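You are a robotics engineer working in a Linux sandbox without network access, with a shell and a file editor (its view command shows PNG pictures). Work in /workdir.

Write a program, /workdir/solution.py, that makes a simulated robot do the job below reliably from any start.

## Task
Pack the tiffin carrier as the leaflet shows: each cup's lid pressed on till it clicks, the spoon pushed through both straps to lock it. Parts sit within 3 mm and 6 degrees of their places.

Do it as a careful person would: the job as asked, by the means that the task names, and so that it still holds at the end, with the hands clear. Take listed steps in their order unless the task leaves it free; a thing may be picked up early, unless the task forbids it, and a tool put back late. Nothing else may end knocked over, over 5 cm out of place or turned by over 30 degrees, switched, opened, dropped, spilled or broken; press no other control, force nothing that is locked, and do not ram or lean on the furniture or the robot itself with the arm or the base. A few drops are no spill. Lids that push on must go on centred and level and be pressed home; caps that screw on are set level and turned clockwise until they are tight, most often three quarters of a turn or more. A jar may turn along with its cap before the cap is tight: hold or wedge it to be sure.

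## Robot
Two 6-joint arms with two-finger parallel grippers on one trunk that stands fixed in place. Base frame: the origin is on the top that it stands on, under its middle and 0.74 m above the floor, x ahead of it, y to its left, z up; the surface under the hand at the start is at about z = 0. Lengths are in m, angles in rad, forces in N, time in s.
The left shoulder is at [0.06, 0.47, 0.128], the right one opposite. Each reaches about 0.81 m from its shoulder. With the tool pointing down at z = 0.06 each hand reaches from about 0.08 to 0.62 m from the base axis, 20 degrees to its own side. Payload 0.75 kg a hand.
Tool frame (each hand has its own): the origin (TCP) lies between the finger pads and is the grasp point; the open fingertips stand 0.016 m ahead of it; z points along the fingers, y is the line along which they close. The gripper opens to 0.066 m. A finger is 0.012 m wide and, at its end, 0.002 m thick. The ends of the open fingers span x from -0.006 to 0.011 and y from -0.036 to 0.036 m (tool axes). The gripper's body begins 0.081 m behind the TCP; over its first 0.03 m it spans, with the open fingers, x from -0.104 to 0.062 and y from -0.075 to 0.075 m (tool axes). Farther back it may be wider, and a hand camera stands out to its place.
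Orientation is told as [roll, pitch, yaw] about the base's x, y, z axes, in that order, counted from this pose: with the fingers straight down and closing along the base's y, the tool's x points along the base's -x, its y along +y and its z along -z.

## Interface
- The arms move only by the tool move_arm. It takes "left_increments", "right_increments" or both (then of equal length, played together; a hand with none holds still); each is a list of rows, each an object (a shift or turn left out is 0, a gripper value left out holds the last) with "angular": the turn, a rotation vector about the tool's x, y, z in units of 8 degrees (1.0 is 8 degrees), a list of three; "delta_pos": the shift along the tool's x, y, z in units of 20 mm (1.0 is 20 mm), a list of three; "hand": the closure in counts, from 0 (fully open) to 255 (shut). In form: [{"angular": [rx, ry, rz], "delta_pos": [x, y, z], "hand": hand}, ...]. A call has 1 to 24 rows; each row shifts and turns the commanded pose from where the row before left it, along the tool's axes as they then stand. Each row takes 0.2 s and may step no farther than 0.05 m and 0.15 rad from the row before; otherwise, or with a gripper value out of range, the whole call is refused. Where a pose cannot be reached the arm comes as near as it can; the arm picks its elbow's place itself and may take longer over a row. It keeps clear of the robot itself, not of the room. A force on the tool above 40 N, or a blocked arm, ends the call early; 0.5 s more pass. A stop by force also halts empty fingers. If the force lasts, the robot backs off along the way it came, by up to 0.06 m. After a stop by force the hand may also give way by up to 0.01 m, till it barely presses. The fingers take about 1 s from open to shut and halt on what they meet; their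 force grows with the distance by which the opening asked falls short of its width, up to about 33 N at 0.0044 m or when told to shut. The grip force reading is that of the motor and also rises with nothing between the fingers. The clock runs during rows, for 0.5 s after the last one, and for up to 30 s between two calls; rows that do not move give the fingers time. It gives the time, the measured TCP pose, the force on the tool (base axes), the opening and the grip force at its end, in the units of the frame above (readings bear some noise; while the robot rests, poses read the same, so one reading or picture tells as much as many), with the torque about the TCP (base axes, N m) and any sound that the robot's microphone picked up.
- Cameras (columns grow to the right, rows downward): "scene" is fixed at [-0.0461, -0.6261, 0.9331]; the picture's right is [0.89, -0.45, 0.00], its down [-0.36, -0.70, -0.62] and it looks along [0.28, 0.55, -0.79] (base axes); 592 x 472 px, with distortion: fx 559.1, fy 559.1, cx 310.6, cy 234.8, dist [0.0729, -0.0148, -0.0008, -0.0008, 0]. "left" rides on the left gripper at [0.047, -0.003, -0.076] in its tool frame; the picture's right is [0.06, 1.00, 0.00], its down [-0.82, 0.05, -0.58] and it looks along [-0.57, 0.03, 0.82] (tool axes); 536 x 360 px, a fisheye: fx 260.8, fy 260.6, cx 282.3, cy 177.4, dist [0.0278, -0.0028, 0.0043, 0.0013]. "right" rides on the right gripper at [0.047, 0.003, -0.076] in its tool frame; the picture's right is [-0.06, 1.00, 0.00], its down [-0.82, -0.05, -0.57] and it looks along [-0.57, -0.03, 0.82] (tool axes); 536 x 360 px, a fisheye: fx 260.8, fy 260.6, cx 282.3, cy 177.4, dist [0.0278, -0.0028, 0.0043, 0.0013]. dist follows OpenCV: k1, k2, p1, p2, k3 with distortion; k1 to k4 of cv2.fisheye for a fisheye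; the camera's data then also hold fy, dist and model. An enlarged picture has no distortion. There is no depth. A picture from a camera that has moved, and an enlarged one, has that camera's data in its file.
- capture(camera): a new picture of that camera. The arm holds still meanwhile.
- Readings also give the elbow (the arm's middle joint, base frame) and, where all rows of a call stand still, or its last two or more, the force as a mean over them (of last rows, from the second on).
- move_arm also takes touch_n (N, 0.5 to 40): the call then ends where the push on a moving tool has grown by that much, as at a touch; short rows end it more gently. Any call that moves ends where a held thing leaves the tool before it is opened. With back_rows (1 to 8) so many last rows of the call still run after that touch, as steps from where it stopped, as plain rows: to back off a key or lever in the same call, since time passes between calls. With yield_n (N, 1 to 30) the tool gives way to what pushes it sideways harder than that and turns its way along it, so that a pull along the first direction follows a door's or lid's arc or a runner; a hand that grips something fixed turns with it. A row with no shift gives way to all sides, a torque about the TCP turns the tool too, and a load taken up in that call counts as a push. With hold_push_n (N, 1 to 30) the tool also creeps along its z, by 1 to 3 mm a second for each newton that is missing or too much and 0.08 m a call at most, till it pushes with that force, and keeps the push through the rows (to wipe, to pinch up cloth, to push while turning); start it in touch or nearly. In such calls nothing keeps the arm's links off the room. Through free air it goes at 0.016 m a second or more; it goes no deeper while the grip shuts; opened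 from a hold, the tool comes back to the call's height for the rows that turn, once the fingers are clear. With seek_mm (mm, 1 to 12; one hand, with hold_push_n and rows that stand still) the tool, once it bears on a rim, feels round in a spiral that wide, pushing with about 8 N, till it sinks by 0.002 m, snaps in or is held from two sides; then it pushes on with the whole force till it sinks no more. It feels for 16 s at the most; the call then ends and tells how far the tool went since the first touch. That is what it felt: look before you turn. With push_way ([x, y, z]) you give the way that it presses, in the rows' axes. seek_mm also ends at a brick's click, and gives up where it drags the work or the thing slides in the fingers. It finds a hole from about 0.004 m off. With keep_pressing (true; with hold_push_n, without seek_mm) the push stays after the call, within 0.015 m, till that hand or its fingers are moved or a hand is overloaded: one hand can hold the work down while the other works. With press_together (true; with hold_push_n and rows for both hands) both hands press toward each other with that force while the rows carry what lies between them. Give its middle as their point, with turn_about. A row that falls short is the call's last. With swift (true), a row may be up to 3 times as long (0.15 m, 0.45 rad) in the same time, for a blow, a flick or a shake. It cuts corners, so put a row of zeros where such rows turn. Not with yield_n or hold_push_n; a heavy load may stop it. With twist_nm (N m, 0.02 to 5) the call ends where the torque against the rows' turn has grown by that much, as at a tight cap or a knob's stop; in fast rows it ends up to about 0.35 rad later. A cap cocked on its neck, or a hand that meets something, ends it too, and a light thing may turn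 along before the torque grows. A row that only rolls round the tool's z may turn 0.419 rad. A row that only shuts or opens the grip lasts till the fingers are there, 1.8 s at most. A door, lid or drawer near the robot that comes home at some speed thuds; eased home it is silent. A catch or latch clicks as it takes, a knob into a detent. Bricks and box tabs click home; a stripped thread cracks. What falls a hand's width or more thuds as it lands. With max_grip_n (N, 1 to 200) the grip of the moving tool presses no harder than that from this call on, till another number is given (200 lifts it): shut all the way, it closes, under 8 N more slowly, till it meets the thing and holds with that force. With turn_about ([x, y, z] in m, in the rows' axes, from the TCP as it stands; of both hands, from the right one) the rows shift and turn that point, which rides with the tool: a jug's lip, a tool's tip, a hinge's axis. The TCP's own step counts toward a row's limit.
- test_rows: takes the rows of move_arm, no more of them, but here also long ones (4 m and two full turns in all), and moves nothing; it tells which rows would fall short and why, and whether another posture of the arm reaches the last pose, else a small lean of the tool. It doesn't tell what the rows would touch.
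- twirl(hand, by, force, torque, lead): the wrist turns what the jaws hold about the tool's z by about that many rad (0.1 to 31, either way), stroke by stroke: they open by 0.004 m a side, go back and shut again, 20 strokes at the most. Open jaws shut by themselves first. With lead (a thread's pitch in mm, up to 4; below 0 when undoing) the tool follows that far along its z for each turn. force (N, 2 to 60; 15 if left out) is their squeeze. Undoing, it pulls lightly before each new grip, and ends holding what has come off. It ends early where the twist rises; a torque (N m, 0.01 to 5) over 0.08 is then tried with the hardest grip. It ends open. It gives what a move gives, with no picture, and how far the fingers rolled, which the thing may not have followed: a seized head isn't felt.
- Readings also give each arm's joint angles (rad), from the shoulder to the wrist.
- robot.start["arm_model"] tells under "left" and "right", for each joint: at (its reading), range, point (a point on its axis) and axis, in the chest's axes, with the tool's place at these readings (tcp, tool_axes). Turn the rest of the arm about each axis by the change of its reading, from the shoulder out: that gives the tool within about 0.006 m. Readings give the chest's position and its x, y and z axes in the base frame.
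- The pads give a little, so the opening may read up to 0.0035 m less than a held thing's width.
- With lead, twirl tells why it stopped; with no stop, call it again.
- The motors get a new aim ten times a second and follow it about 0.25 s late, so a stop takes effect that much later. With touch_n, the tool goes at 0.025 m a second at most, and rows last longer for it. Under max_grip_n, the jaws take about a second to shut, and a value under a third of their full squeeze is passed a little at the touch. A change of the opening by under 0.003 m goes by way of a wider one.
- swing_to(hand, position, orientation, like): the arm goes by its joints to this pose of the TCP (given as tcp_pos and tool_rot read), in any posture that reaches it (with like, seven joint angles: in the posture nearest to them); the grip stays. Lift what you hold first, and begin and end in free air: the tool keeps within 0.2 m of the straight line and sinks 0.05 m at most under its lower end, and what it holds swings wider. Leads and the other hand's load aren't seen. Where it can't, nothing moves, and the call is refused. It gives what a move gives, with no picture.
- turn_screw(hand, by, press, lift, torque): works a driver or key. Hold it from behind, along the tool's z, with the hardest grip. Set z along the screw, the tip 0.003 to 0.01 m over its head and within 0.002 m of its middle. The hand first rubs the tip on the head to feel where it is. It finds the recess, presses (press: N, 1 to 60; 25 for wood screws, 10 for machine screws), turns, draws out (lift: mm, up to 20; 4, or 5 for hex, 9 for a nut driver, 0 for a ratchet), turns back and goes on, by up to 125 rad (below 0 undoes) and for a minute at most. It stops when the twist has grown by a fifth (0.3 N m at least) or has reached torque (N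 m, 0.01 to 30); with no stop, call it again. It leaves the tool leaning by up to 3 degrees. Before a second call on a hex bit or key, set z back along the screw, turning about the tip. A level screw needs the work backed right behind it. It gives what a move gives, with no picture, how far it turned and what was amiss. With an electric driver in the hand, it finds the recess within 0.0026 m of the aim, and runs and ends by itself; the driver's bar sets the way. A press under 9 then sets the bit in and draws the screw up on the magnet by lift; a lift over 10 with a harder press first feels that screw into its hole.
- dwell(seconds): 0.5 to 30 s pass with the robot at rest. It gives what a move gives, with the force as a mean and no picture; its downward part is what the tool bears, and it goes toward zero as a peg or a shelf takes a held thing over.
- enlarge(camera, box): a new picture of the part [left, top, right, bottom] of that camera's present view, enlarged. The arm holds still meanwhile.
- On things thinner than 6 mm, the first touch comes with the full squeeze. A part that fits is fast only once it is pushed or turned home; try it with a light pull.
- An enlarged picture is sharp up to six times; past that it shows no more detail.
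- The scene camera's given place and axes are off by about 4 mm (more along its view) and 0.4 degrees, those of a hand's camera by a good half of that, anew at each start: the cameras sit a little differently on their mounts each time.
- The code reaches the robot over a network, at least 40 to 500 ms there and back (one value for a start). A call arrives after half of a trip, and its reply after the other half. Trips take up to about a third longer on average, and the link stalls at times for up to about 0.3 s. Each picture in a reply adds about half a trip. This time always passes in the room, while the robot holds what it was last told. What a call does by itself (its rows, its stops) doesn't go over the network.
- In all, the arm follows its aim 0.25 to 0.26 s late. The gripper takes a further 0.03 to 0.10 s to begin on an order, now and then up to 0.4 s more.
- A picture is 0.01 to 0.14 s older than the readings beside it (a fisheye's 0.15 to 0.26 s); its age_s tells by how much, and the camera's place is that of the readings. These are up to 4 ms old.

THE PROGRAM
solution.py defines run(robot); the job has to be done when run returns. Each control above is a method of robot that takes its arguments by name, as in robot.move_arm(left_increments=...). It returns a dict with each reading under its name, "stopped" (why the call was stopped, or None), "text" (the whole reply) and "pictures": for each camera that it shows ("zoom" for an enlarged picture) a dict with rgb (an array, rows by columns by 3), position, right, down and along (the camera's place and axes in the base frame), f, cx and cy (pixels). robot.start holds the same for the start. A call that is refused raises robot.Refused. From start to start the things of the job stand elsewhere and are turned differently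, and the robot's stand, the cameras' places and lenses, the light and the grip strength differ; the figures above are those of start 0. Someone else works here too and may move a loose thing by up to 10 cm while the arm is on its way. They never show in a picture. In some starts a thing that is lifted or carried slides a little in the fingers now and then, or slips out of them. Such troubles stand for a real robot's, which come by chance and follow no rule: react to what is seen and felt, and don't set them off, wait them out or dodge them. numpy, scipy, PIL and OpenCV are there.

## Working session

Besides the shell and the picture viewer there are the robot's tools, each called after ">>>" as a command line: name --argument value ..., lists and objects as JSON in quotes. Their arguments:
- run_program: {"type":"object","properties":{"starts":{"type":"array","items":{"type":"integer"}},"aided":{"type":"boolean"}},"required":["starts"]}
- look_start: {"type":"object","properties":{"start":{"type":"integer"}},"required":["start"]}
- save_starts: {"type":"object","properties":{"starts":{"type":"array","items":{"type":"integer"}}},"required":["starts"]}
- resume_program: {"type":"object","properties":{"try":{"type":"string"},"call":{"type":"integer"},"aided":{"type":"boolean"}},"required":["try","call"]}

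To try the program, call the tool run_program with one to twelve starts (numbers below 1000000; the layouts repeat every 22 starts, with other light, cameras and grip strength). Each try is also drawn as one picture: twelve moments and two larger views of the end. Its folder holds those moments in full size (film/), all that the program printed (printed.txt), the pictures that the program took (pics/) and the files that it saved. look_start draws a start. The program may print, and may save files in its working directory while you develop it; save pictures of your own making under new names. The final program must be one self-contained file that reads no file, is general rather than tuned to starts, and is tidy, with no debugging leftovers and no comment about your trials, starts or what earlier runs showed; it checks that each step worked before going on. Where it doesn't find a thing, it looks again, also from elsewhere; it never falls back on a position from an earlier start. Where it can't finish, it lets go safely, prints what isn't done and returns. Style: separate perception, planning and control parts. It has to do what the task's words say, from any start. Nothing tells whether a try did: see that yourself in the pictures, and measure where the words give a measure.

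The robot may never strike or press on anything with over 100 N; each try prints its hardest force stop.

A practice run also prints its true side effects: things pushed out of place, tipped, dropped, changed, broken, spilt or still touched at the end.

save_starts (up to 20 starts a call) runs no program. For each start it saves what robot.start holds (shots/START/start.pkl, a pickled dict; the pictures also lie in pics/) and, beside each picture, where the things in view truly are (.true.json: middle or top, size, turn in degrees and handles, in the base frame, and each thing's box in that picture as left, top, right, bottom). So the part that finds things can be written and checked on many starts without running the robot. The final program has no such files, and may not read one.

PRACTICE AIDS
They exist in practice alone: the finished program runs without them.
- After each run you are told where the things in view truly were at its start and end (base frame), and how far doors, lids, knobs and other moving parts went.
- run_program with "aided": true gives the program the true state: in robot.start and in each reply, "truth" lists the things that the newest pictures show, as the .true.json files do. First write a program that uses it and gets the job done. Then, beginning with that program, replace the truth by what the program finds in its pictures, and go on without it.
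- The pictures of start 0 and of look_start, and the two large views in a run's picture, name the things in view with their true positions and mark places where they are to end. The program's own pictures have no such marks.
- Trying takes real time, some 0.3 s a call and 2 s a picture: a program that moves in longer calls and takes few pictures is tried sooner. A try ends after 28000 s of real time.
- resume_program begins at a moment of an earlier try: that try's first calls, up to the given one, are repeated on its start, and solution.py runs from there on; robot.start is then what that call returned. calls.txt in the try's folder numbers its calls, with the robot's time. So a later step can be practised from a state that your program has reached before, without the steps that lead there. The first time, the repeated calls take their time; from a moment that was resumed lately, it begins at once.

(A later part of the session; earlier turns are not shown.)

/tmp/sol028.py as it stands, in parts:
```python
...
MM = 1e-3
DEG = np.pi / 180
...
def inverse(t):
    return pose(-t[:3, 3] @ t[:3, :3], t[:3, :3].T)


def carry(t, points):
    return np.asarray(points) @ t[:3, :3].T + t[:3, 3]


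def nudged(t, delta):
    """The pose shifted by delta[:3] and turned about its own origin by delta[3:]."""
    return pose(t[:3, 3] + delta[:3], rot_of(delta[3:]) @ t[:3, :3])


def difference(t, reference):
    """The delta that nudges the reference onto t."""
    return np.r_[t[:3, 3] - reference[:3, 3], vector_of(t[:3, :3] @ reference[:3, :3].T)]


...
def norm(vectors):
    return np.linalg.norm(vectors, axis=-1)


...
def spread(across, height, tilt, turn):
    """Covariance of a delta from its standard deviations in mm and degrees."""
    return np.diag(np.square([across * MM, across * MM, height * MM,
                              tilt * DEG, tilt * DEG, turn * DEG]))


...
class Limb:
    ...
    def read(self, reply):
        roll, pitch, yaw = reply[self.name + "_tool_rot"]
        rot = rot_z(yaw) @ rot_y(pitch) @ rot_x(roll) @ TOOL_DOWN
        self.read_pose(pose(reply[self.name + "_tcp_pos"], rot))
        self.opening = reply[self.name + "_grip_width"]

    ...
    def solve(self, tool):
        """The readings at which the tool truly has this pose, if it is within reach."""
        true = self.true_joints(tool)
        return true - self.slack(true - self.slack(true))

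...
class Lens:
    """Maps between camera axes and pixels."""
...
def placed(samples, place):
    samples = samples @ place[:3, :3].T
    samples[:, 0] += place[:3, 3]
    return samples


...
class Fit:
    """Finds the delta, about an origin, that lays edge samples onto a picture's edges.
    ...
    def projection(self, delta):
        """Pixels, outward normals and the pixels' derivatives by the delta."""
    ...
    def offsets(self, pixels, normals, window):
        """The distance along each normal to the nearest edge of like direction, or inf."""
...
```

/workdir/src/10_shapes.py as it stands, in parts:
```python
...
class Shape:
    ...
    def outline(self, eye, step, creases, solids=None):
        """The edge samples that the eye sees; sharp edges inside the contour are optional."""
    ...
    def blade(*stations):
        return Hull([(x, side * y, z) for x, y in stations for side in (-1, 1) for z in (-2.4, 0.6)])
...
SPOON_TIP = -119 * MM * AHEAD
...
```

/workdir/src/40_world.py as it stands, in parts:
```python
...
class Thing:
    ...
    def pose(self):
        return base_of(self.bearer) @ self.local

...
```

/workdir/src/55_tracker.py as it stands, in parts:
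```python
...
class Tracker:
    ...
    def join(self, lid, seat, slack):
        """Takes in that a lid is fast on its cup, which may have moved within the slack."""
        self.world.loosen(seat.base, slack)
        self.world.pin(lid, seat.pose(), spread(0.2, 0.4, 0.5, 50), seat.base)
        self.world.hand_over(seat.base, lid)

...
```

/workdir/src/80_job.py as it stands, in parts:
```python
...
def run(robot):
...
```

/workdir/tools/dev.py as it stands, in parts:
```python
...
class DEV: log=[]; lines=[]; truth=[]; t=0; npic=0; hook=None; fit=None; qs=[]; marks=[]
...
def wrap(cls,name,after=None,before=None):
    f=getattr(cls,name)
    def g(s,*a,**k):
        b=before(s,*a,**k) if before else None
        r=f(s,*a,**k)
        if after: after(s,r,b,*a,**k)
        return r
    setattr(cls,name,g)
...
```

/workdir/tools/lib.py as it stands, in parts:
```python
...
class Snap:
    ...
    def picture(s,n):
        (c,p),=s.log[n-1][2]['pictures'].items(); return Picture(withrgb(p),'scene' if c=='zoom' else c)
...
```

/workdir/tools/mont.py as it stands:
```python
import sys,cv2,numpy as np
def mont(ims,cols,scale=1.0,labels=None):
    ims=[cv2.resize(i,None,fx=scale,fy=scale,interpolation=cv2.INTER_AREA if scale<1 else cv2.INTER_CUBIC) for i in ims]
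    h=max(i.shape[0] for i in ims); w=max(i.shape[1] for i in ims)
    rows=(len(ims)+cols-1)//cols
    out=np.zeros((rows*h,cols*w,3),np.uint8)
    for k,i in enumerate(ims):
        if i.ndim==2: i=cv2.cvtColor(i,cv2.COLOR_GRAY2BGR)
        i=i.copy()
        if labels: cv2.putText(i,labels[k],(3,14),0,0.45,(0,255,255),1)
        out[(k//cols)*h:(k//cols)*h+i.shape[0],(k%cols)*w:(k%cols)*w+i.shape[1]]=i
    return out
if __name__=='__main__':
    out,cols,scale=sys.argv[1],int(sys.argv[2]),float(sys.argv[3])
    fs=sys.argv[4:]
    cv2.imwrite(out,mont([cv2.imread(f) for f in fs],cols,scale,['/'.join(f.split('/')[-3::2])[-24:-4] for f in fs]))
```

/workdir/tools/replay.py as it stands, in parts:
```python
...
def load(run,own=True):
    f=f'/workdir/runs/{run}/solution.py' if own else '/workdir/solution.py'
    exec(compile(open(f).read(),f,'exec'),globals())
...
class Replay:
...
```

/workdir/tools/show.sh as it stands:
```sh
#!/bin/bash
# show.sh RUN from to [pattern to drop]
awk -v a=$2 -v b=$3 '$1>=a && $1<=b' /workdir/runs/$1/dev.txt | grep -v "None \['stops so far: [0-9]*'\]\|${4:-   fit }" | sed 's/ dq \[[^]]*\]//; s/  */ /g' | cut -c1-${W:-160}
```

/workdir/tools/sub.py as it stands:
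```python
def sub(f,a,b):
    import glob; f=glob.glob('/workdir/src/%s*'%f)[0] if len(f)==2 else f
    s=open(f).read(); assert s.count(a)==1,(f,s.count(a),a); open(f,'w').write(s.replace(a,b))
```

View /workdir/v/a.png

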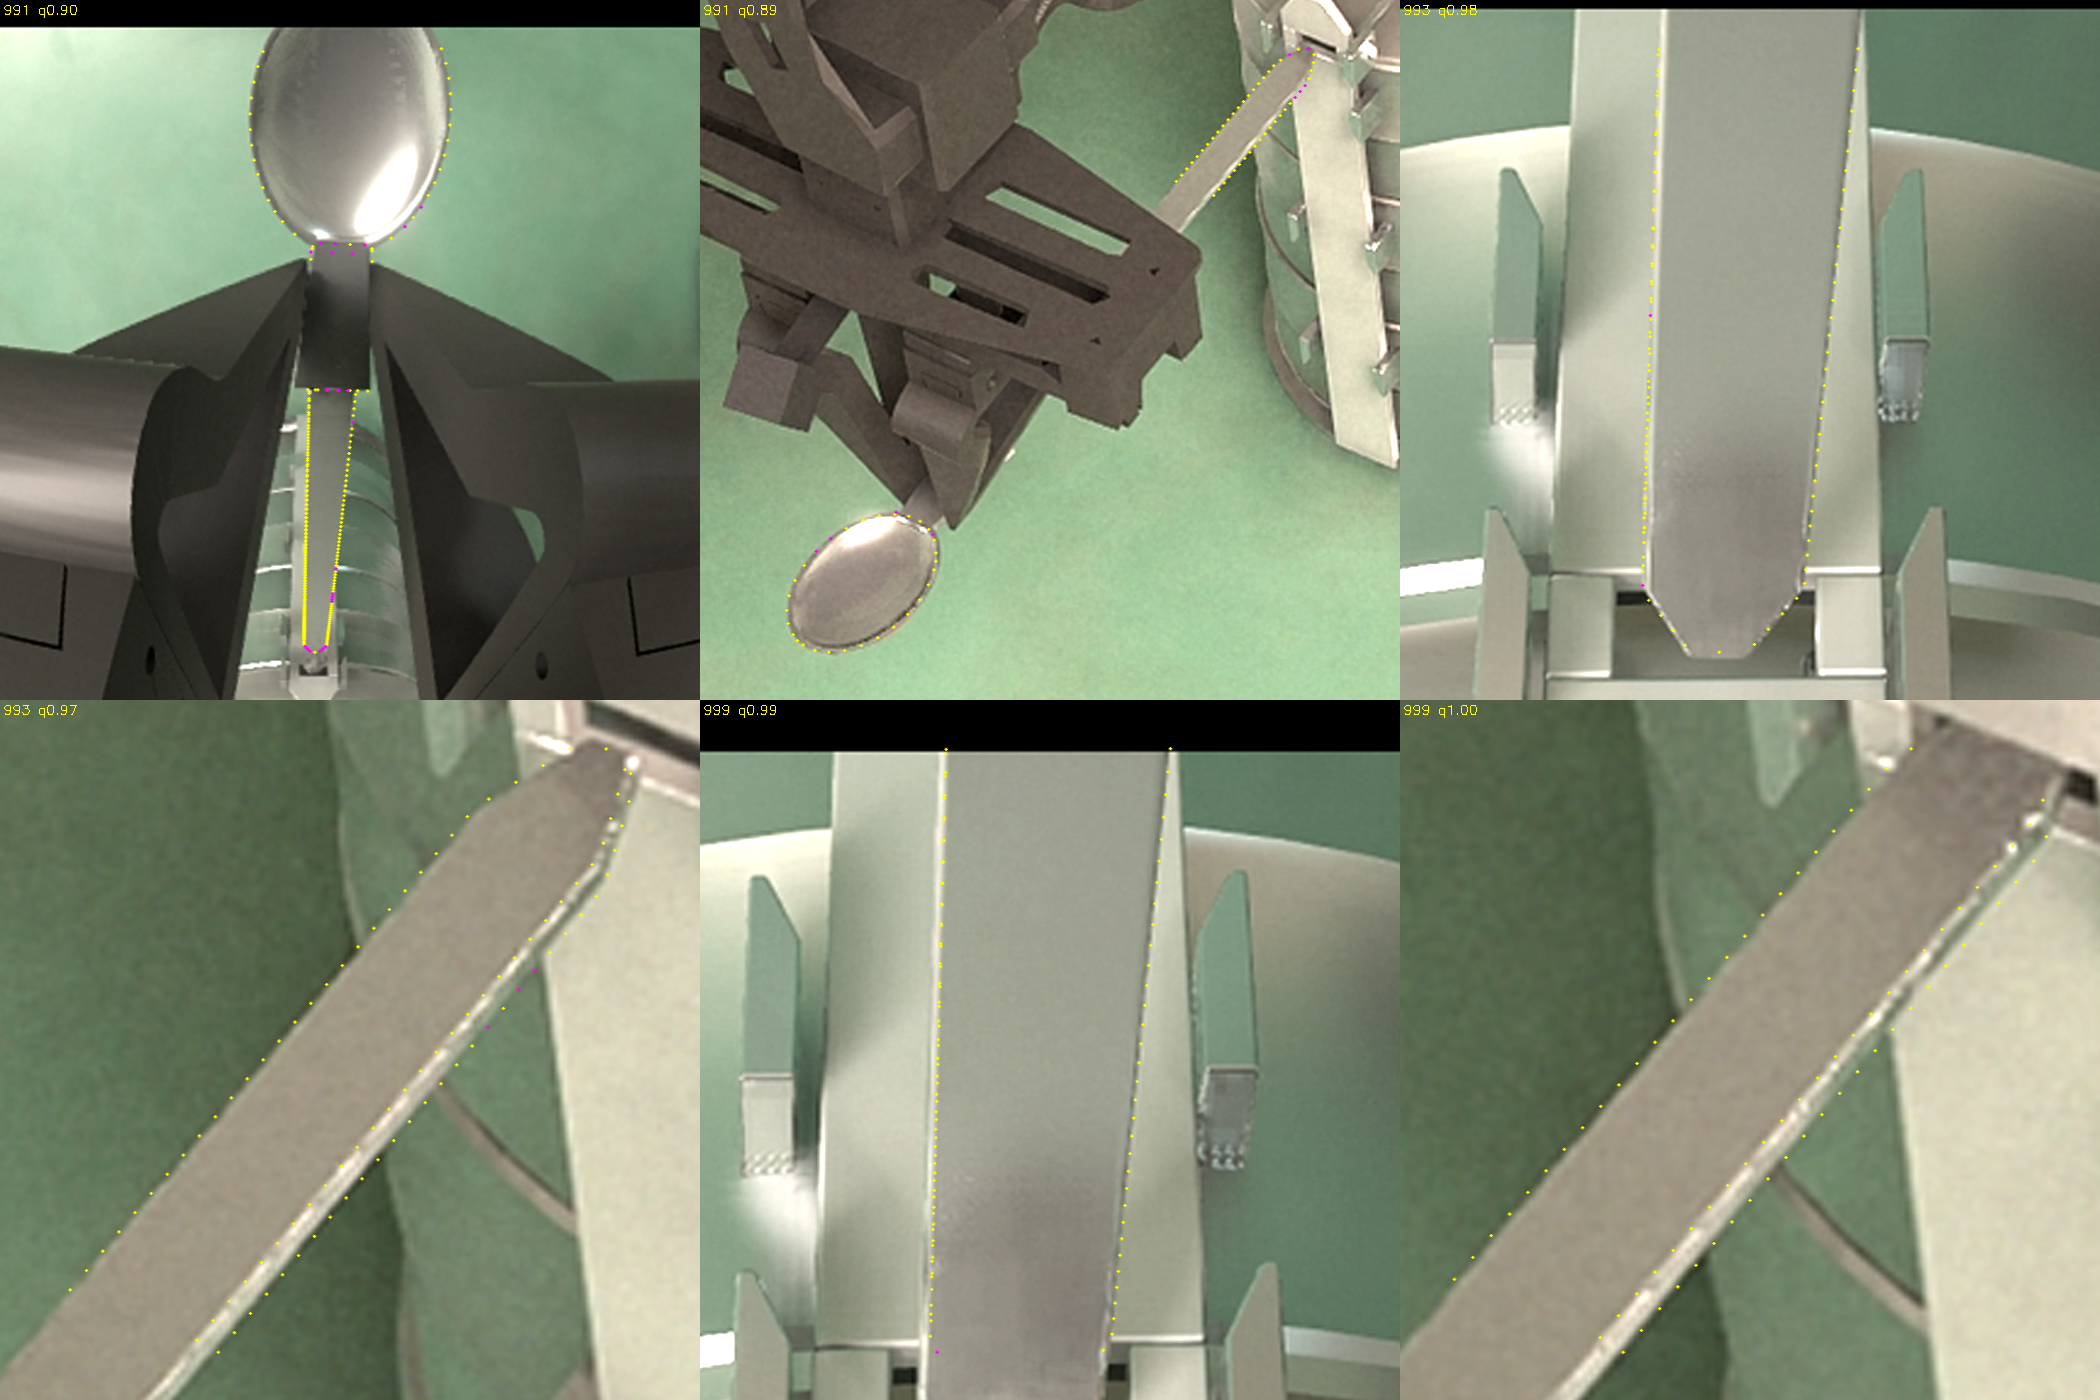

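```bash
cd /workdir; export OMP_NUM_THREADS=1 OPENBLAS_NUM_THREADS=1; cat > exp/r26.py <<'E'
exec(open('/workdir/tools/replay.py').read())
name=sys.argv[1]; load(name)
if name.startswith('034'):
    _,log2=pickle.load(open('/workdir/runs/034_start176/log.pkl','rb'))
    files=sorted((f for f in glob.glob('/workdir/runs/034_start176/pics/*.png') if '/000_' not in f),key=lambda f:int(f.split('/')[-1].split('_')[0]))
    ps=[p for n,k,d in log2[991:] for p in d['pictures'].values()]
    for p,f in zip(ps,files[-len(ps):]): p['file']=f
    R=Replay('032_start176'); R.log=log2[991:]; R.stop=len(R.log)
else: R=Replay(name)
snaps=[]; pics=[]
def hook(picture,anchor,fit):
    if getattr(anchor,'kind','-')=='spoon' and picture not in pics: pics.append(picture)
DEV.hook=hook
def after(s,r,b,limb,thing,seat):
    if thing.kind=='spoon':
        v=[]
        for p in pics:
            sm=s.eyes.outline(p,thing)[0]
            v.append(dict(cam=p.camera,pose=s.world.cameras[p.camera].pose(),lens=p.lens.__dict__,spots=p.spots,normals=p.normals,weights=p.weights,samples=placed(sm,inverse(thing.pose()))))
        snaps.append(dict(call=len(DEV.log),T=thing.pose(),frame=s.frame.pose(),views=v,held=thing.bearer is limb,base=seat.base is not None))
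wrap(Tracker,'watch',after,lambda *a: pics.clear())
dump=pickle.dump; pickle.dump=lambda *a: None
import os; os.chdir('/tmp')
try: run(R)
except Halt: pass
dump(snaps[:14],open('/tmp/sp_%s.pkl'%name,'wb')); print(name,len(snaps))
E
time (echo 034_start176 032_start187 032_start177 032_start178 032_start181 032_start183 | xargs -n1 -P2 python3 exp/r26.py)
```

```text
034_start176 17
spoon: it cannot be put there as it sits in the hand
spoon: it cannot be put there as it sits in the hand
spoon: it cannot be put there as it sits in the hand
spoon: it does not go in
spoon: it does not go in
spoon: it does not go in
032_start187 88
rice tier: its lugs are elsewhere than they seemed
032_start178 17
chutney cup: there is no free way for the arm
chutney cup: there is no free way for the arm
chutney cup: there is no free way for the arm
chutney cup: it is not where it was
chutney cup: it is not where it was
spoon: the frame has been moved
032_start177 33
rice tier: its lugs are elsewhere than they seemed
032_start181 17
pickle cup: the arm stopped in row 9 (left hand): the held thing left the tool; the commanded pose is now the measured one
pickle cup: it has slipped out of the fingers
empty tier: its lugs are elsewhere than they seemed
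032_start183 17
real	7m30.096s
user	14m41.894s
sys	0m1.966s
```

```bash
cd /workdir; export OMP_NUM_THREADS=2 OPENBLAS_NUM_THREADS=2; cat > exp/r27.py <<'E'
import glob,pickle,types
exec(''.join(open(f).read() for f in sorted(glob.glob('/workdir/src/*.py'))))
np.set_printoptions(precision=2,suppress=True,linewidth=200)
S=[dict(s,run=f[8:-4]) for f in sorted(glob.glob('/tmp/sp_*.pkl')) for s in pickle.load(open(f,'rb')) if len(s['views'])>=2]
names='w zbot tipx shx neckw bowlx bowla bowlb bowlz neckz swH swS swHz swSz'.split(); K=len(names)
def basis(sm):
    x,y,z=(sm[:,0]*1e3).T; B=np.zeros((len(x),3,K))
    bowl=((x-96.3)/23.4)**2+(y/16)**2<1.02; bowl&=x>75.1
    neck=~bowl&((x>41.1)|((x>40.9)&(abs(y)>5.1))); bl=~bowl&~neck
    B[bl,1,0]=np.clip(y[bl]/1.8,-1,1); B[~bowl,2,1]=(0.6-z[~bowl])/3; B[x<-110,0,2]=1; B[neck&(x<41.1),0,3]=1; B[neck,1,4]=np.sign(y[neck])
    B[bowl,0,5]=1; B[bowl,0,6]=(x[bowl]-96.3)/23.4; B[bowl,1,7]=y[bowl]/16; B[bowl,2,8]=1; B[neck,2,9]=0
    return B*MM
p=np.zeros(K)
for s in S:
    s['T0']=s['T'].copy()
    for v in s['views']:
        L=Lens.__new__(Lens); L.__dict__=v['lens']
        v['pic']=types.SimpleNamespace(lens=L,spots=v['spots'],normals=v['normals'],weights=v['weights'],tree=cKDTree(v['spots']))
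        v['B']=basis(v['samples']); v['d']=np.zeros(6)
        v['sw']=10+(v['cam']=='scene')+2*(L.focal[0]>3000 if v['cam']=='scene' else L.model is None)
for it,win in enumerate([4,4,3,3,3,2.5,2.5,2.5,2.5,2.5]):
    H=np.eye(K)/1.0; g=-p/1.0; back=[]; tot=0;cnt=0
    for s in S:
        n=6+6*len(s['views']); A=np.zeros((K+n,K+n)); b=np.zeros(K+n); A[K:K+6,K:K+6]+=np.linalg.inv(spread(5,5,3,3))
        b[K:K+6]-=A[K:K+6,K:K+6]@difference(s['T'],s['T0'])
        for j,v in enumerate(s['views']):
            sl=slice(K+6+6*j,K+12+6*j); P=np.linalg.inv(spread(.3,.3,.12,.12)); A[sl,sl]+=P; b[sl]-=P@v['d']
            sm=v['samples'].copy()
            if len(sm)<10: continue
            sm[:,0]+=v['B']@p
            f=Fit.__new__(Fit); f.picture=v['pic']; f.view=inverse(v['pose']); f.samples=placed(sm,s['T']); f.origin=s['T'][:3,3]
            f.pixel=np.median(norm(f.samples[:,0]-v['pose'][:3,3]))/f.picture.lens.focal[0]; f.tolerance=np.hypot(.6,.25*MM/f.pixel)
            px,nm,J=f.projection(v['d']); off,st=f.offsets(px+nm*p[v['sw']],nm,win*f.tolerance); met=np.isfinite(off)
            Jn=np.einsum('ni,nij->nj',nm,J); D=np.zeros((len(px),K+n))
            D[:,:K]=np.einsum('ni,nik->nk',Jn[:,:3]@s['T'][:3,:3],v['B']); D[:,v['sw']]=1; D[:,K:K+6]=Jn; D[:,sl]=Jn
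            D=D[met]; w=st[met]/(f.tolerance**2+off[met]**2)/(1+met.sum()/40)
            A+=D.T@(D*w[:,None]); b+=D.T@(w*off[met]); tot+=(abs(off)<0.7*f.tolerance).sum(); cnt+=len(off)
        X=np.linalg.solve(A[K:,K:],np.c_[A[K:,:K],b[K:]]); H+=A[:K,:K]-A[:K,K:]@X[:,:K]; g+=b[:K]-A[:K,K:]@X[:,K]; back.append(X)
    dp=np.linalg.solve(H,g); p+=dp
    for s,X in zip(S,back):
        d=X[:,K]-X[:,:K]@dp; s['T']=nudged(s['T'],d[:6])
        for j,v in enumerate(s['views']): v['d']+=d[6+6*j:12+6*j]
    print(it,'%.3f'%(tot/cnt),' '.join('%s %.2f'%x for x in zip(names,p)))
print(np.sqrt(np.diag(np.linalg.inv(H))))
for s in S:
    if s['base'] and s['run'][-3:] in('176','187','178'): print(s['run'],s['call'],*[carry(inverse(s['frame'])@s[k],SPOON_TIP)*1e3 for k in('T0','T')])
for s in S:
    if not s['held']: print(s['run'],s['call'],'z %.1f pitch %.1f'%(s['T'][2,3]*1e3,s['T'][2,0]/DEG))
E
time python3 exp/r27.py
```

```text
0 0.525 w -0.04 zbot 0.51 tipx 0.27 shx 0.26 neckw -0.10 bowlx 0.02 bowla -0.07 bowlb 0.10 bowlz -0.00 neckz 0.00 swH -0.01 swS -0.05 swHz 0.21 swSz 0.02
1 0.644 w -0.06 zbot 0.77 tipx 0.37 shx 0.38 neckw -0.15 bowlx -0.01 bowla -0.11 bowlb 0.15 bowlz -0.06 neckz 0.00 swH -0.02 swS -0.06 swHz 0.27 swSz 0.01
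2 0.666 w -0.07 zbot 0.92 tipx 0.44 shx 0.49 neckw -0.20 bowlx -0.04 bowla -0.13 bowlb 0.17 bowlz -0.11 neckz 0.00 swH 0.00 swS -0.05 swHz 0.36 swSz 0.03
3 0.673 w -0.08 zbot 1.01 tipx 0.48 shx 0.57 neckw -0.22 bowlx -0.07 bowla -0.14 bowlb 0.18 bowlz -0.16 neckz 0.00 swH 0.01 swS -0.04 swHz 0.36 swSz 0.03
4 0.678 w -0.09 zbot 1.06 tipx 0.50 shx 0.64 neckw -0.25 bowlx -0.09 bowla -0.13 bowlb 0.19 bowlz -0.21 neckz 0.00 swH 0.02 swS -0.03 swHz 0.38 swSz 0.03
5 0.678 w -0.10 zbot 1.09 tipx 0.53 shx 0.70 neckw -0.27 bowlx -0.10 bowla -0.13 bowlb 0.19 bowlz -0.25 neckz 0.00 swH 0.03 swS -0.02 swHz 0.41 swSz 0.03
6 0.680 w -0.10 zbot 1.11 tipx 0.55 shx 0.75 neckw -0.28 bowlx -0.11 bowla -0.12 bowlb 0.19 bowlz -0.28 neckz 0.00 swH 0.04 swS -0.02 swHz 0.43 swSz 0.03
7 0.682 w -0.10 zbot 1.12 tipx 0.57 shx 0.79 neckw -0.29 bowlx -0.12 bowla -0.11 bowlb 0.19 bowlz -0.30 neckz 0.00 swH 0.05 swS -0.02 swHz 0.46 swSz 0.03
8 0.681 w -0.11 zbot 1.13 tipx 0.58 shx 0.82 neckw -0.30 bowlx -0.13 bowla -0.11 bowlb 0.19 bowlz -0.31 neckz 0.00 swH 0.05 swS -0.02 swHz 0.46 swSz 0.02
9 0.681 w -0.11 zbot 1.13 tipx 0.59 shx 0.84 neckw -0.30 bowlx -0.13 bowla -0.10 bowlb 0.19 bowlz -0.32 neckz 0.00 swH 0.05 swS -0.02 swHz 0.46 swSz 0.02
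[0.03 0.07 0.16 0.1  0.04 0.06 0.05 0.03 0.09 1.   0.05 0.04 0.27 0.08]
032_start178 957 [ 95.73   0.48 268.46] [ 95.12   0.42 267.92]
032_start178 960 [ 94.86  -1.69 184.97] [ 94.14  -1.83 184.15]
032_start178 963 [ 73.6   -0.08 185.54] [ 72.73  -0.19 184.44]
032_start178 966 [ 62.54   0.05 185.76] [ 61.88  -0.15 184.62]
032_start178 969 [ 45.17  -1.1  183.13] [ 44.39  -1.2  183.2 ]
032_start178 972 [ -1.1    0.7  187.08] [ -1.23   0.54 186.06]
032_start178 975 [-45.59  -0.87 183.46] [-45.75  -1.44 181.61]
032_start178 978 [-60.05   1.99 187.44] [-59.74   2.69 186.3 ]
032_start178 982 [-70.44  -1.41 182.  ] [-70.45  -0.68 182.98]
034_start176 985 [-93.8    1.68 235.71] [-93.41   0.85 237.54]
034_start176 988 [-94.61   1.06 186.92] [-94.42   0.72 187.3 ]
034_start176 993 [-72.91   0.21 186.24] [-72.43   0.1  186.27]
034_start176 999 [-62.72   0.95 183.16] [-61.67   0.76 183.68]
034_start176 1004 [-44.89   0.26 185.56] [-43.99   0.13 185.72]
034_start176 1009 [  2.25  -0.59 183.41] [  3.02  -0.93 183.61]
034_start176 1014 [ 45.64   0.32 184.74] [ 46.23   0.18 184.84]
034_start176 1019 [ 60.27   0.44 183.65] [ 60.58   0.18 183.44]
034_start176 1024 [ 71.37  -0.2  181.86] [ 71.56  -0.6  184.24]
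032_start177 1044 z 6.0 pitch 2.3
032_start178 934 z 4.7 pitch 0.7
032_start181 1045 z 4.7 pitch 1.0
032_start183 1039 z 6.7 pitch 2.0
032_start187 290 z 4.0 pitch 1.4
034_start176 963 z 4.2 pitch 1.6
real	0m1.867s
user	0m1.929s
sys	0m0.104s
```

```bash
cd /workdir; python3 - <<'E'
import sys; sys.path.insert(0,'tools')
from sub import sub
sub('10','for z in (-2.4, 0.6)])','for z in (-1.35, 0.6)])')
sub('10','sections = (1, 0.6), (0.99, -0.4), (0.7, -3.4), (0.25, -5.6)','sections = (1, 0.3), (0.99, -0.7), (0.7, -3.6), (0.25, -5.7)')
sub('10','(96.3 + 23.4 * size * np.cos(a), 16 * size * np.sin(a), z)','(96.2 + 23.3 * size * np.cos(a), 16.2 * size * np.sin(a), z)')
sub('10','blade((-119, 1.8), (-110, 5), (41, 5)), blade((41, 8.6), (75, 5.2))','blade((-118.4, 1.7), (-109.5, 4.9), (41.8, 4.9)), blade((41.8, 8.3), (75, 4.9))')
sub('10','SPOON_TIP = -119 * MM','SPOON_TIP = -118.4 * MM')
sub('60','185.2 * MM','185 * MM')
sub('60','pose([-39.2 * MM, 0, 0])','pose([-39.8 * MM, 0, 0])')
E
grep -n "SETBACK\|== plan" runs/032_start182/dev.txt | tail -8 | cut -c1-150; grep -n "SETBACK\|== plan" runs/032_start177/dev.txt | sed -n 9,24p | cut -c1-150;  grep -n "SETBACK\|== " runs/032_start187/dev.txt | head -14 | cut -c1-150
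```

```text
448:338   534 == plan lid at [  83. -135.] by left cost 2.0/1.0 w 12 lean -15 cpu 0
529:384   606 == plan lid at [184. 128.] by left cost 2.6/1.0 w 12 lean -15 cpu 1
558:404   637 == plan lid at [ 168. -209.] by left cost 5.4/3.0 w 12 lean -45 cpu 1
635:447   707 == plan empty tier at [457. 542.] by left cost 0.0/0.0 w 3 lean 0 cpu 0
711:497   780 == plan chutney cup at [ 214. -109.] by left cost 1.6/0.8 w 3 lean -12 cpu 0
767:540   846 == plan chutney cup at [447. -27.] by left cost 2.3/1.6 w 3 lean -24 cpu 0
786:558   882 ** SETBACK the arm stopped in row 8 (left hand): the held thing left the tool; the commanded pose is now the measured one
788:559   883 ** SETBACK it has slipped out of the fingers
477:388   641 == plan lid at [ 243. -244.] by right cost 5.0/0.0 w 12 lean -0 RELAY [180.  -0.] cpu 2
513:425   707 == plan lid at [180.   0.] by left cost 2.0/1.0 w 12 lean -15 cpu 0
586:468   779 == plan lid at [ 406. -274.] by right cost 5.7/1.9 w 12 lean -28 cpu 0
665:518   866 == plan empty tier at [633. 407.] by left cost 1.2/0.8 w 3 lean -12 cpu 0
745:574   955 == plan chutney cup at [234. 122.] by left cost 0.9/0.0 w 3 lean 0 cpu 0
799:616  1022 == plan chutney cup at [519.  16.] by left cost 5.8/2.6 w 3 lean 24 cpu 0
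816:633  1057 ** SETBACK there is no free way for the arm
819:636  1078 ** SETBACK there is no free way for the arm
822:639  1099 ** SETBACK there is no free way for the arm
842:661  1147 == plan chutney cup at [140.   0.] by left cost 1.6/0.8 w 3 lean -12 cpu 0
904:703  1214 == plan chutney cup at [ 437. -167.] by right cost 5.2/0.0 w 3 lean 0 RELAY [220.  -0.] cpu 3
940:740  1282 == plan chutney cup at [220.  -1.] by left cost 2.2/0.0 w 3 lean 0 cpu 1
952:753  1313 ** SETBACK it is not where it was
955:760  1326 == plan chutney cup at [198.   4.] by left cost 2.4/0.0 w 3 lean 0 cpu 0
962:766  1339 ** SETBACK it is not where it was
963:768  1339 == plan chutney cup at [249.  87.] by left cost 3.2/0.0 w 3 lean -0 cpu 1
9: 21    34 == plan rice tier at [268. 448.] by left cost 0.4/0.0 w 3 lean -0 cpu 0
76: 78    99 == plan empty tier at [440. 507.] by left cost 0.4/0.0 w 3 lean -0 cpu 0
140:131   159 == plan pickle cup at [272. 303.] by left cost 3.3/0.8 w 3 lean -12 cpu 1
192:169   206 == plan pickle cup at [251. 155.] by left cost 2.6/1.6 w 3 lean -24 cpu 1
253:208   257 == plan pickle cup NONE cpu 0
254:208   257 == stroke [698.9  18.9] [ 600.4 -180. ] yaw 127 cpu 9
255:208   257 == plan spoon at [513.  -4.] by right cost 18.5/1.0 w 13 lean -15 RELAY [100. 200.] cpu 11
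272:225   310 ** SETBACK it cannot be put there as it sits in the hand
275:227   312 ** SETBACK it cannot be put there as it sits in the hand
278:229   313 ** SETBACK it cannot be put there as it sits in the hand
299:251   337 == plan spoon at [140. -39.] by left cost 11.5/0.0 w 13 lean 1 RELAY [260. 160.] cpu 9
338:290   404 == plan spoon at [258. 161.] by left cost 6.4/4.5 w 32 lean -37 RELAY [ 568. -105.] cpu 3
395:361   497 == plan pickle cup at [ 591. -190.] by right cost 8.8/0.8 w 3 lean -12 RELAY [340. -80.] cpu 3
428:394   548 == plan pickle cup at [343. -78.] by left cost 3.2/1.6 w 3 lean -24 cpu 0
```

```bash
cd /workdir; W=150 bash tools/show.sh 032_start182 549 560 'see frame\|see cover\|see empty\|see lid\|see rice'; echo; W=150 bash tools/show.sh 032_start177 630 645 'see frame\|see cover\|see empty\|see lid\|see rice'; echo;  W=150 bash tools/show.sh 032_start177 738 768 'see frame\|see cover\|see empty\|see lid\|see rice'; echo; W=150 bash tools/show.sh 032_start187 220 232 'see frame\|see cover\|see empty\|see lid\|see rice'; cat src/60_planning.py | sed -n 1,80p
```

```text
549 866 see chutney cup True n 200 q l89/l91 sur 0 [ 0. 0. -0.] [-0. 0. 0.] err [-7.4 6.5 -0. ] tilt 0.0/0
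550 869 mv l [457 -4 45] miss [-1.3 0.4 0.7] F [-11.5, 13.8, -4.4]
551 870 mv l [457 -4 43] miss [-0.8 -0.2 1.6] F [-13.0, 15.3, -3.9]
552 872 mv l [458 -5 43] miss [-0.5 -0.7 2. ] F [4.9, -5.5, 1.1]
553 873 mv l [458 -5 41] miss [-0.4 -0.7 -0.4] F [-6.0, 8.5, -3.2]
554 875 grip 0.0 -> 3.3 32.6
555 877 mv l [455 -7 70] miss [-1.9 -1.3 -1.6] F [-1.8, 3.1, -3.4]
556 877 see chutney cup True n 139 q l89/l89 sur 0 [-0.5 -0.5 0.7] [-1.1 0.8 -0.2] err [-7.3 7.2 0.3] tilt 1.5/1
558 882 !! move_arm stopped in row 8 (left hand): the held thing left the tool; the commanded pose is now the measured one ['stopped in row 8 (left ha
558 882 ** SETBACK the arm stopped in row 8 (left hand): the held thing left the tool; the commanded pose is now the measured one
559 883 grip 0.0 -> 0.0 23.6
559 883 ** SETBACK it has slipped out of the fingers

630 1051 grip 0.0 -> 3.5 26.0
631 1055 mv l [519 47 163] miss [ 0.7 -0.3 2.5] F [-19.3, 13.7, -9.6]
632 1055 see chutney cup True n 91 q l97/l99 sur 1 [0.9 0.2 0.6] [-0.5 0.4 -0.1] err [2. 4.5 0.5] tilt 0.9/1
633 1057 ** SETBACK there is no free way for the arm
634 1077 grip 0.0 -> 3.5 26.1
635 1077 see chutney cup True n 91 q l98/l98 sur 0 [0.1 0.3 0. ] [ 0.6 -0.3 0.1] err [ 2.9 4.1 -0.2] tilt 0.5/1
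636 1078 ** SETBACK there is no free way for the arm
637 1098 grip 0.0 -> 3.5 26.4
638 1098 see chutney cup True n 93 q l99/l99 sur 0 [-0. 0.1 -0.1] [ 0.1 0. -0. ] err [2.1 3.9 0.7] tilt 0.5/1
639 1099 ** SETBACK there is no free way for the arm
640 1117 grip 0.0 -> 3.5 25.5
641 1117 see chutney cup True n 93 q l99/l99 sur 0 [-0. -0. -0.1] [ 0. -0. -0.] err [2.4 4.7 0.3] tilt 0.4/0
643 1125 mv l [165 -5 278] miss [ 0. 1.9 -2.3] F [-1.6, -0.4, -2.6]
645 1125 see chutney cup True n 93 178 q l100/l100/s95/s95 sur 0 2 [ 0.6 -0.2 -0. ] [-0.3 0.2 -0.1] err [3.1 4.8 0.3] tilt 0.4/1
645 1125 AT chutney cup True [ 1.1 1.7 240.3] [-0.3 0.2 -0. ] 

738 1282 mv r [197 10 83] miss [ 0.3 0.6 -1.2] F [0.8, 4.3, -1.2]
740 1282 see chutney cup True n 132 70 q r92/r92/s90 sur 0 0 [-0.4 -0.2 0.3] [ 0.1 -0. 0.4] err [ 4.1 4.9 -0.2] tilt 0.3/0
740 1282 AT chutney cup True [ 0.1 -1. -0.2] [ 0.3 -0.1 -0. ] 
740 1282 == plan chutney cup at [220. -1.] by left cost 2.2/0.0 w 3 lean 0 cpu 1
744 1297 mv r [ 59 -879 308] miss [-1.4 1.3 -2.3] F [-1.1, 11.5, -10.9]
746 1304 mv l [195 -13 201] miss [-0.6 -1.5 0.8] F [0.9, -3.0, 0.0]
748 1308 mv l [197 -12 111] miss [ 1.1 -1. 1.8] F [2.7, -6.6, 0.3]
749 1309 grip 66.0 -> 66.1 0.0
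750 1309 fit left mount n 196 q 0.76 sur 0 [ 0. -0. -0. 0.9 0.8 -0.3]
750 1309 fit left align n 523 q 0.74 sur 0 [ 0.2 0.5 -1.2 2.4 0.3 0.8]
750 1309 see chutney cup True n 78 q l71/l66 sur 1 [-0. -0. -0.] [-0. -0. 0.] err [ 4. 4.7 -0.1] tilt 0.0/0
751 1313 mv l [195 -11 69] miss [-0.6 -0.4 2.2] F [2.8, -9.2, 2.3]
752 1313 see chutney cup False n 137 q l5/l7/l12 sur 1 [0. 0. 0.] [0. 0. 0.] err far
753 1313 see chutney cup False n 120 q s1/s5 sur 4 [0. 0. 0.] [0. 0. 0.] err far
753 1313 ** SETBACK it is not where it was
756 1317 mv l [195 -10 78] miss [-0.3 0.9 -0. ] F [-0.3, 3.7, -3.2]
759 1326 mv l [301 471 311] miss [0.6 0.6 0.9] F [6.2, -0.2, 7.4]
760 1326 == plan chutney cup at [198. 4.] by left cost 2.4/0.0 w 3 lean 0 cpu 0
763 1338 mv l [183 26 232] miss [ 0.2 1.3 -1. ] F [-0.2, 2.6, -1.9]
764 1339 grip 66.0 -> 66.1 0.1
765 1339 fit left mount n 196 q 0.74 sur 0 [ 0. -0. -0. 0.2 -1.2 -0.8]
765 1339 fit left align n 157 q 0.47 sur 4 [ 0.5 -1.7 -0.7 2.6 1.4 1.3]
765 1339 see chutney cup False n 80 q l12/l18/l20 sur 8 [0. 0. 0.] [0. 0. 0.] err far
766 1339 see chutney cup False n 235 q s57/s57 sur 0 [0. 0. 0.] [0. 0. 0.] err far
766 1339 ** SETBACK it is not where it was
768 1339 == plan chutney cup at [249. 87.] by left cost 3.2/0.0 w 3 lean -0 cpu 1

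220 304 see spoon True n 165 q r93/r92 sur 1 [ 0.1 -0. -0.1] [ 0. -0. 0.] err [ 8.3 -4.2 0.3] yaw -0.0 tilt 0.0/0
221 305 mv r [511 -65 52] miss [-0.5 1. 1.6] F [-6.8, -4.2, -2.2]
222 307 mv r [511 -66 27] miss [-0.5 0.5 -1.9] F [10.4, 6.6, -0.7]
223 308 grip 0.0 -> 13.1 28.7
224 310 mv r [506 -70 68] miss [-1.7 -1.2 -3.4] F [11.0, 7.8, -0.3]
225 310 see spoon True n 199 q r89/r94 sur 1 [-0.5 -0.9 -1.7] [0.7 0.9 0.2] err [ 8.7 -3.3 -1.4] yaw 0.1 tilt 1.4/0
225 310 ** SETBACK it cannot be put there as it sits in the hand
226 312 grip 0.0 -> 13.1 29.3
227 312 see spoon True n 195 q r94/r94 sur 0 [ 0. 0. -0.] [ 0. 0.2 -0. ] err [ 8.7 -3.2 -1.3] yaw 0.1 tilt 1.6/0
227 312 ** SETBACK it cannot be put there as it sits in the hand
228 313 grip 0.0 -> 13.1 28.6
229 313 see spoon True n 195 q r94/r94 sur 0 [ 0. 0. -0.] [0. 0.1 0. ] err [ 8.6 -3.1 -1.2] yaw 0.1 tilt 1.7/0
229 313 ** SETBACK it cannot be put there as it sits in the hand
230 314 grip 0.0 -> 13.1 29.2
231 314 see spoon True n 195 q r93/r93 sur 0 [-0. 0. -0.] [-0. 0. 0.] err [ 8.6 -3.1 -2. ] yaw 0.1 tilt 1.7/0
# ======================================================================================
# Planning: grasps and seats
# ======================================================================================

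FRAME_FLOOR, TIER_PITCH, TIER_FLOOR, LID_SEAT, STRAP_TOP, CUP_RADIUS = 5, 56, 6, 27, 203.3, 32.9
CUP_BEARINGS = 90 * DEG, 210 * DEG, 330 * DEG
HOVER = 70 * MM
FINE, FAIR = (1.2, 2.5), (2.2, 4)


class Grasp:
    """The tool's pose in a part's axes, and the openings that hold it (at the least), take it and let it go."""

    def __init__(self, tool, least, width, opening, release, cost=0, force=FULL_SQUEEZE):
        self.tool, self.least, self.width, self.opening, self.release = tool, least, width, opening, release
        self.cost, self.force = cost, force


def lookout(thing, tool):
    """From where the hand looks at a thing before it takes it there; a tier's lugs have to show."""
    return pose(HOVER * np.r_[-tool[:2, 2], 1]) @ tool @ pose([50 * MM * (thing.kind in TIERS), 0, 0])


def pinch(point, bearing, lean, roll):
    """The tool pose that closes along the bearing, its pads reaching down to the point."""
    rot = rot_z((bearing - 90) * DEG) @ rot_x(roll * DEG) @ rot_y(lean * DEG) @ TOOL_DOWN
    pad = np.multiply(point, MM) + UP * PAD_RADIUS * (abs(rot[2, 0]) + abs(rot[2, 2]))
    return pose(pad - rot @ PAD, rot)


def both_ways(*angles):
    return [0] + [side * angle for angle in angles for side in (-1, 1)]


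def grasps_for(thing):
    """Leaning and rolling cost something, and so does a poor view of the part from the hand's camera.

    Fingers that lean far would slide off the spoon's tapered neck, so they take its bowl.
    If they close at a slant, they squeeze gently lest it turns on edge. At the steepest slant
    it does so anyway; it can then be carried to the table, where it falls back upright.
    """
    def family(point, bearings, leans, sizes, cost=0, roll=0, force=FULL_SQUEEZE):
        return [Grasp(pinch(point, bearing, lean, roll), *np.multiply(sizes, MM),
                      cost + abs(lean) / 15 * (1 + cost * bool(roll)), force)
                for bearing in bearings for lean in leans]

    steep = np.array(both_ways(15, 28, 38, 45, 50, 54))
    back, forth = steep[steep <= 0], steep[steep > 0]
    if thing.kind == "lid":
        options = family((0, 0, 9.8), [0], steep, (7.4, 12.4, 30, 20))
    elif thing.kind in ROUND:
        options = (family((26, 0, 23.5), [0, 180], [0, -12, -24], (1.3, 2.8, 16, 8))
                   + family((26, 0, 23.5), [0, 180], [12, 24], (1.3, 2.8, 16, 8), 1)
                   + family((0, 0, 17), [0], back, (48.5, 53.5, 66, 66), 0.3)
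                   + family((0, 0, 17), [0], forth, (48.5, 53.5, 66, 66), 2))
    elif thing.kind == "cover":
        options = [grasp for roll in both_ways(14)
                   for grasp in family((0, 0, 37.5), [0], steep[:9], (3.6, 8.1, 30, 24), abs(roll) / 5, roll)]
    elif thing.kind == "spoon":
        options = []
        for roll in both_ways(7, 12, 15, 17, 18.5, 20, 28):
            slant, force = min(19, (roll / 5) ** 2), 10 if 0 < abs(roll) <= 20 else FULL_SQUEEZE
            neck, bowl = (0.8, 0.8) if abs(roll) >= 15 else (8, 26.5)
            for bearing, leans, cost in (-90, back, slant), (-90, forth, slant + 8), (90, steep, slant + 8):
                slight = leans[abs(leans) < 20]
                options += family((62, 0, -8), [bearing], slight, (neck, 13, 32, 28), cost, roll, force)
                if abs(roll) <= 20:
                    options += family((96, 0, -9.5), [bearing], leans, (bowl, 31.5, 48, 44), cost + 2, roll, force)
    else:
        floor = 46 if thing.kind == "rice tier" else 39
        options = [grasp for angle in both_ways(15, 30) for grasp in
                   family(rot_z(angle * DEG) @ [0, 62.7, floor], [90 + angle, angle - 90],
                          both_ways(12, 24), (1.5, 3.3, 18, 10), abs(angle) / 15)]
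    return sorted(options, key=lambda grasp: grasp.cost)


def symmetries(thing):
    count = 24 if thing.kind in ROUND else 1 if thing.kind == "spoon" else 2
    return [pose(rot=rot_z(2 * np.pi * k / count)) for k in range(count)]
```

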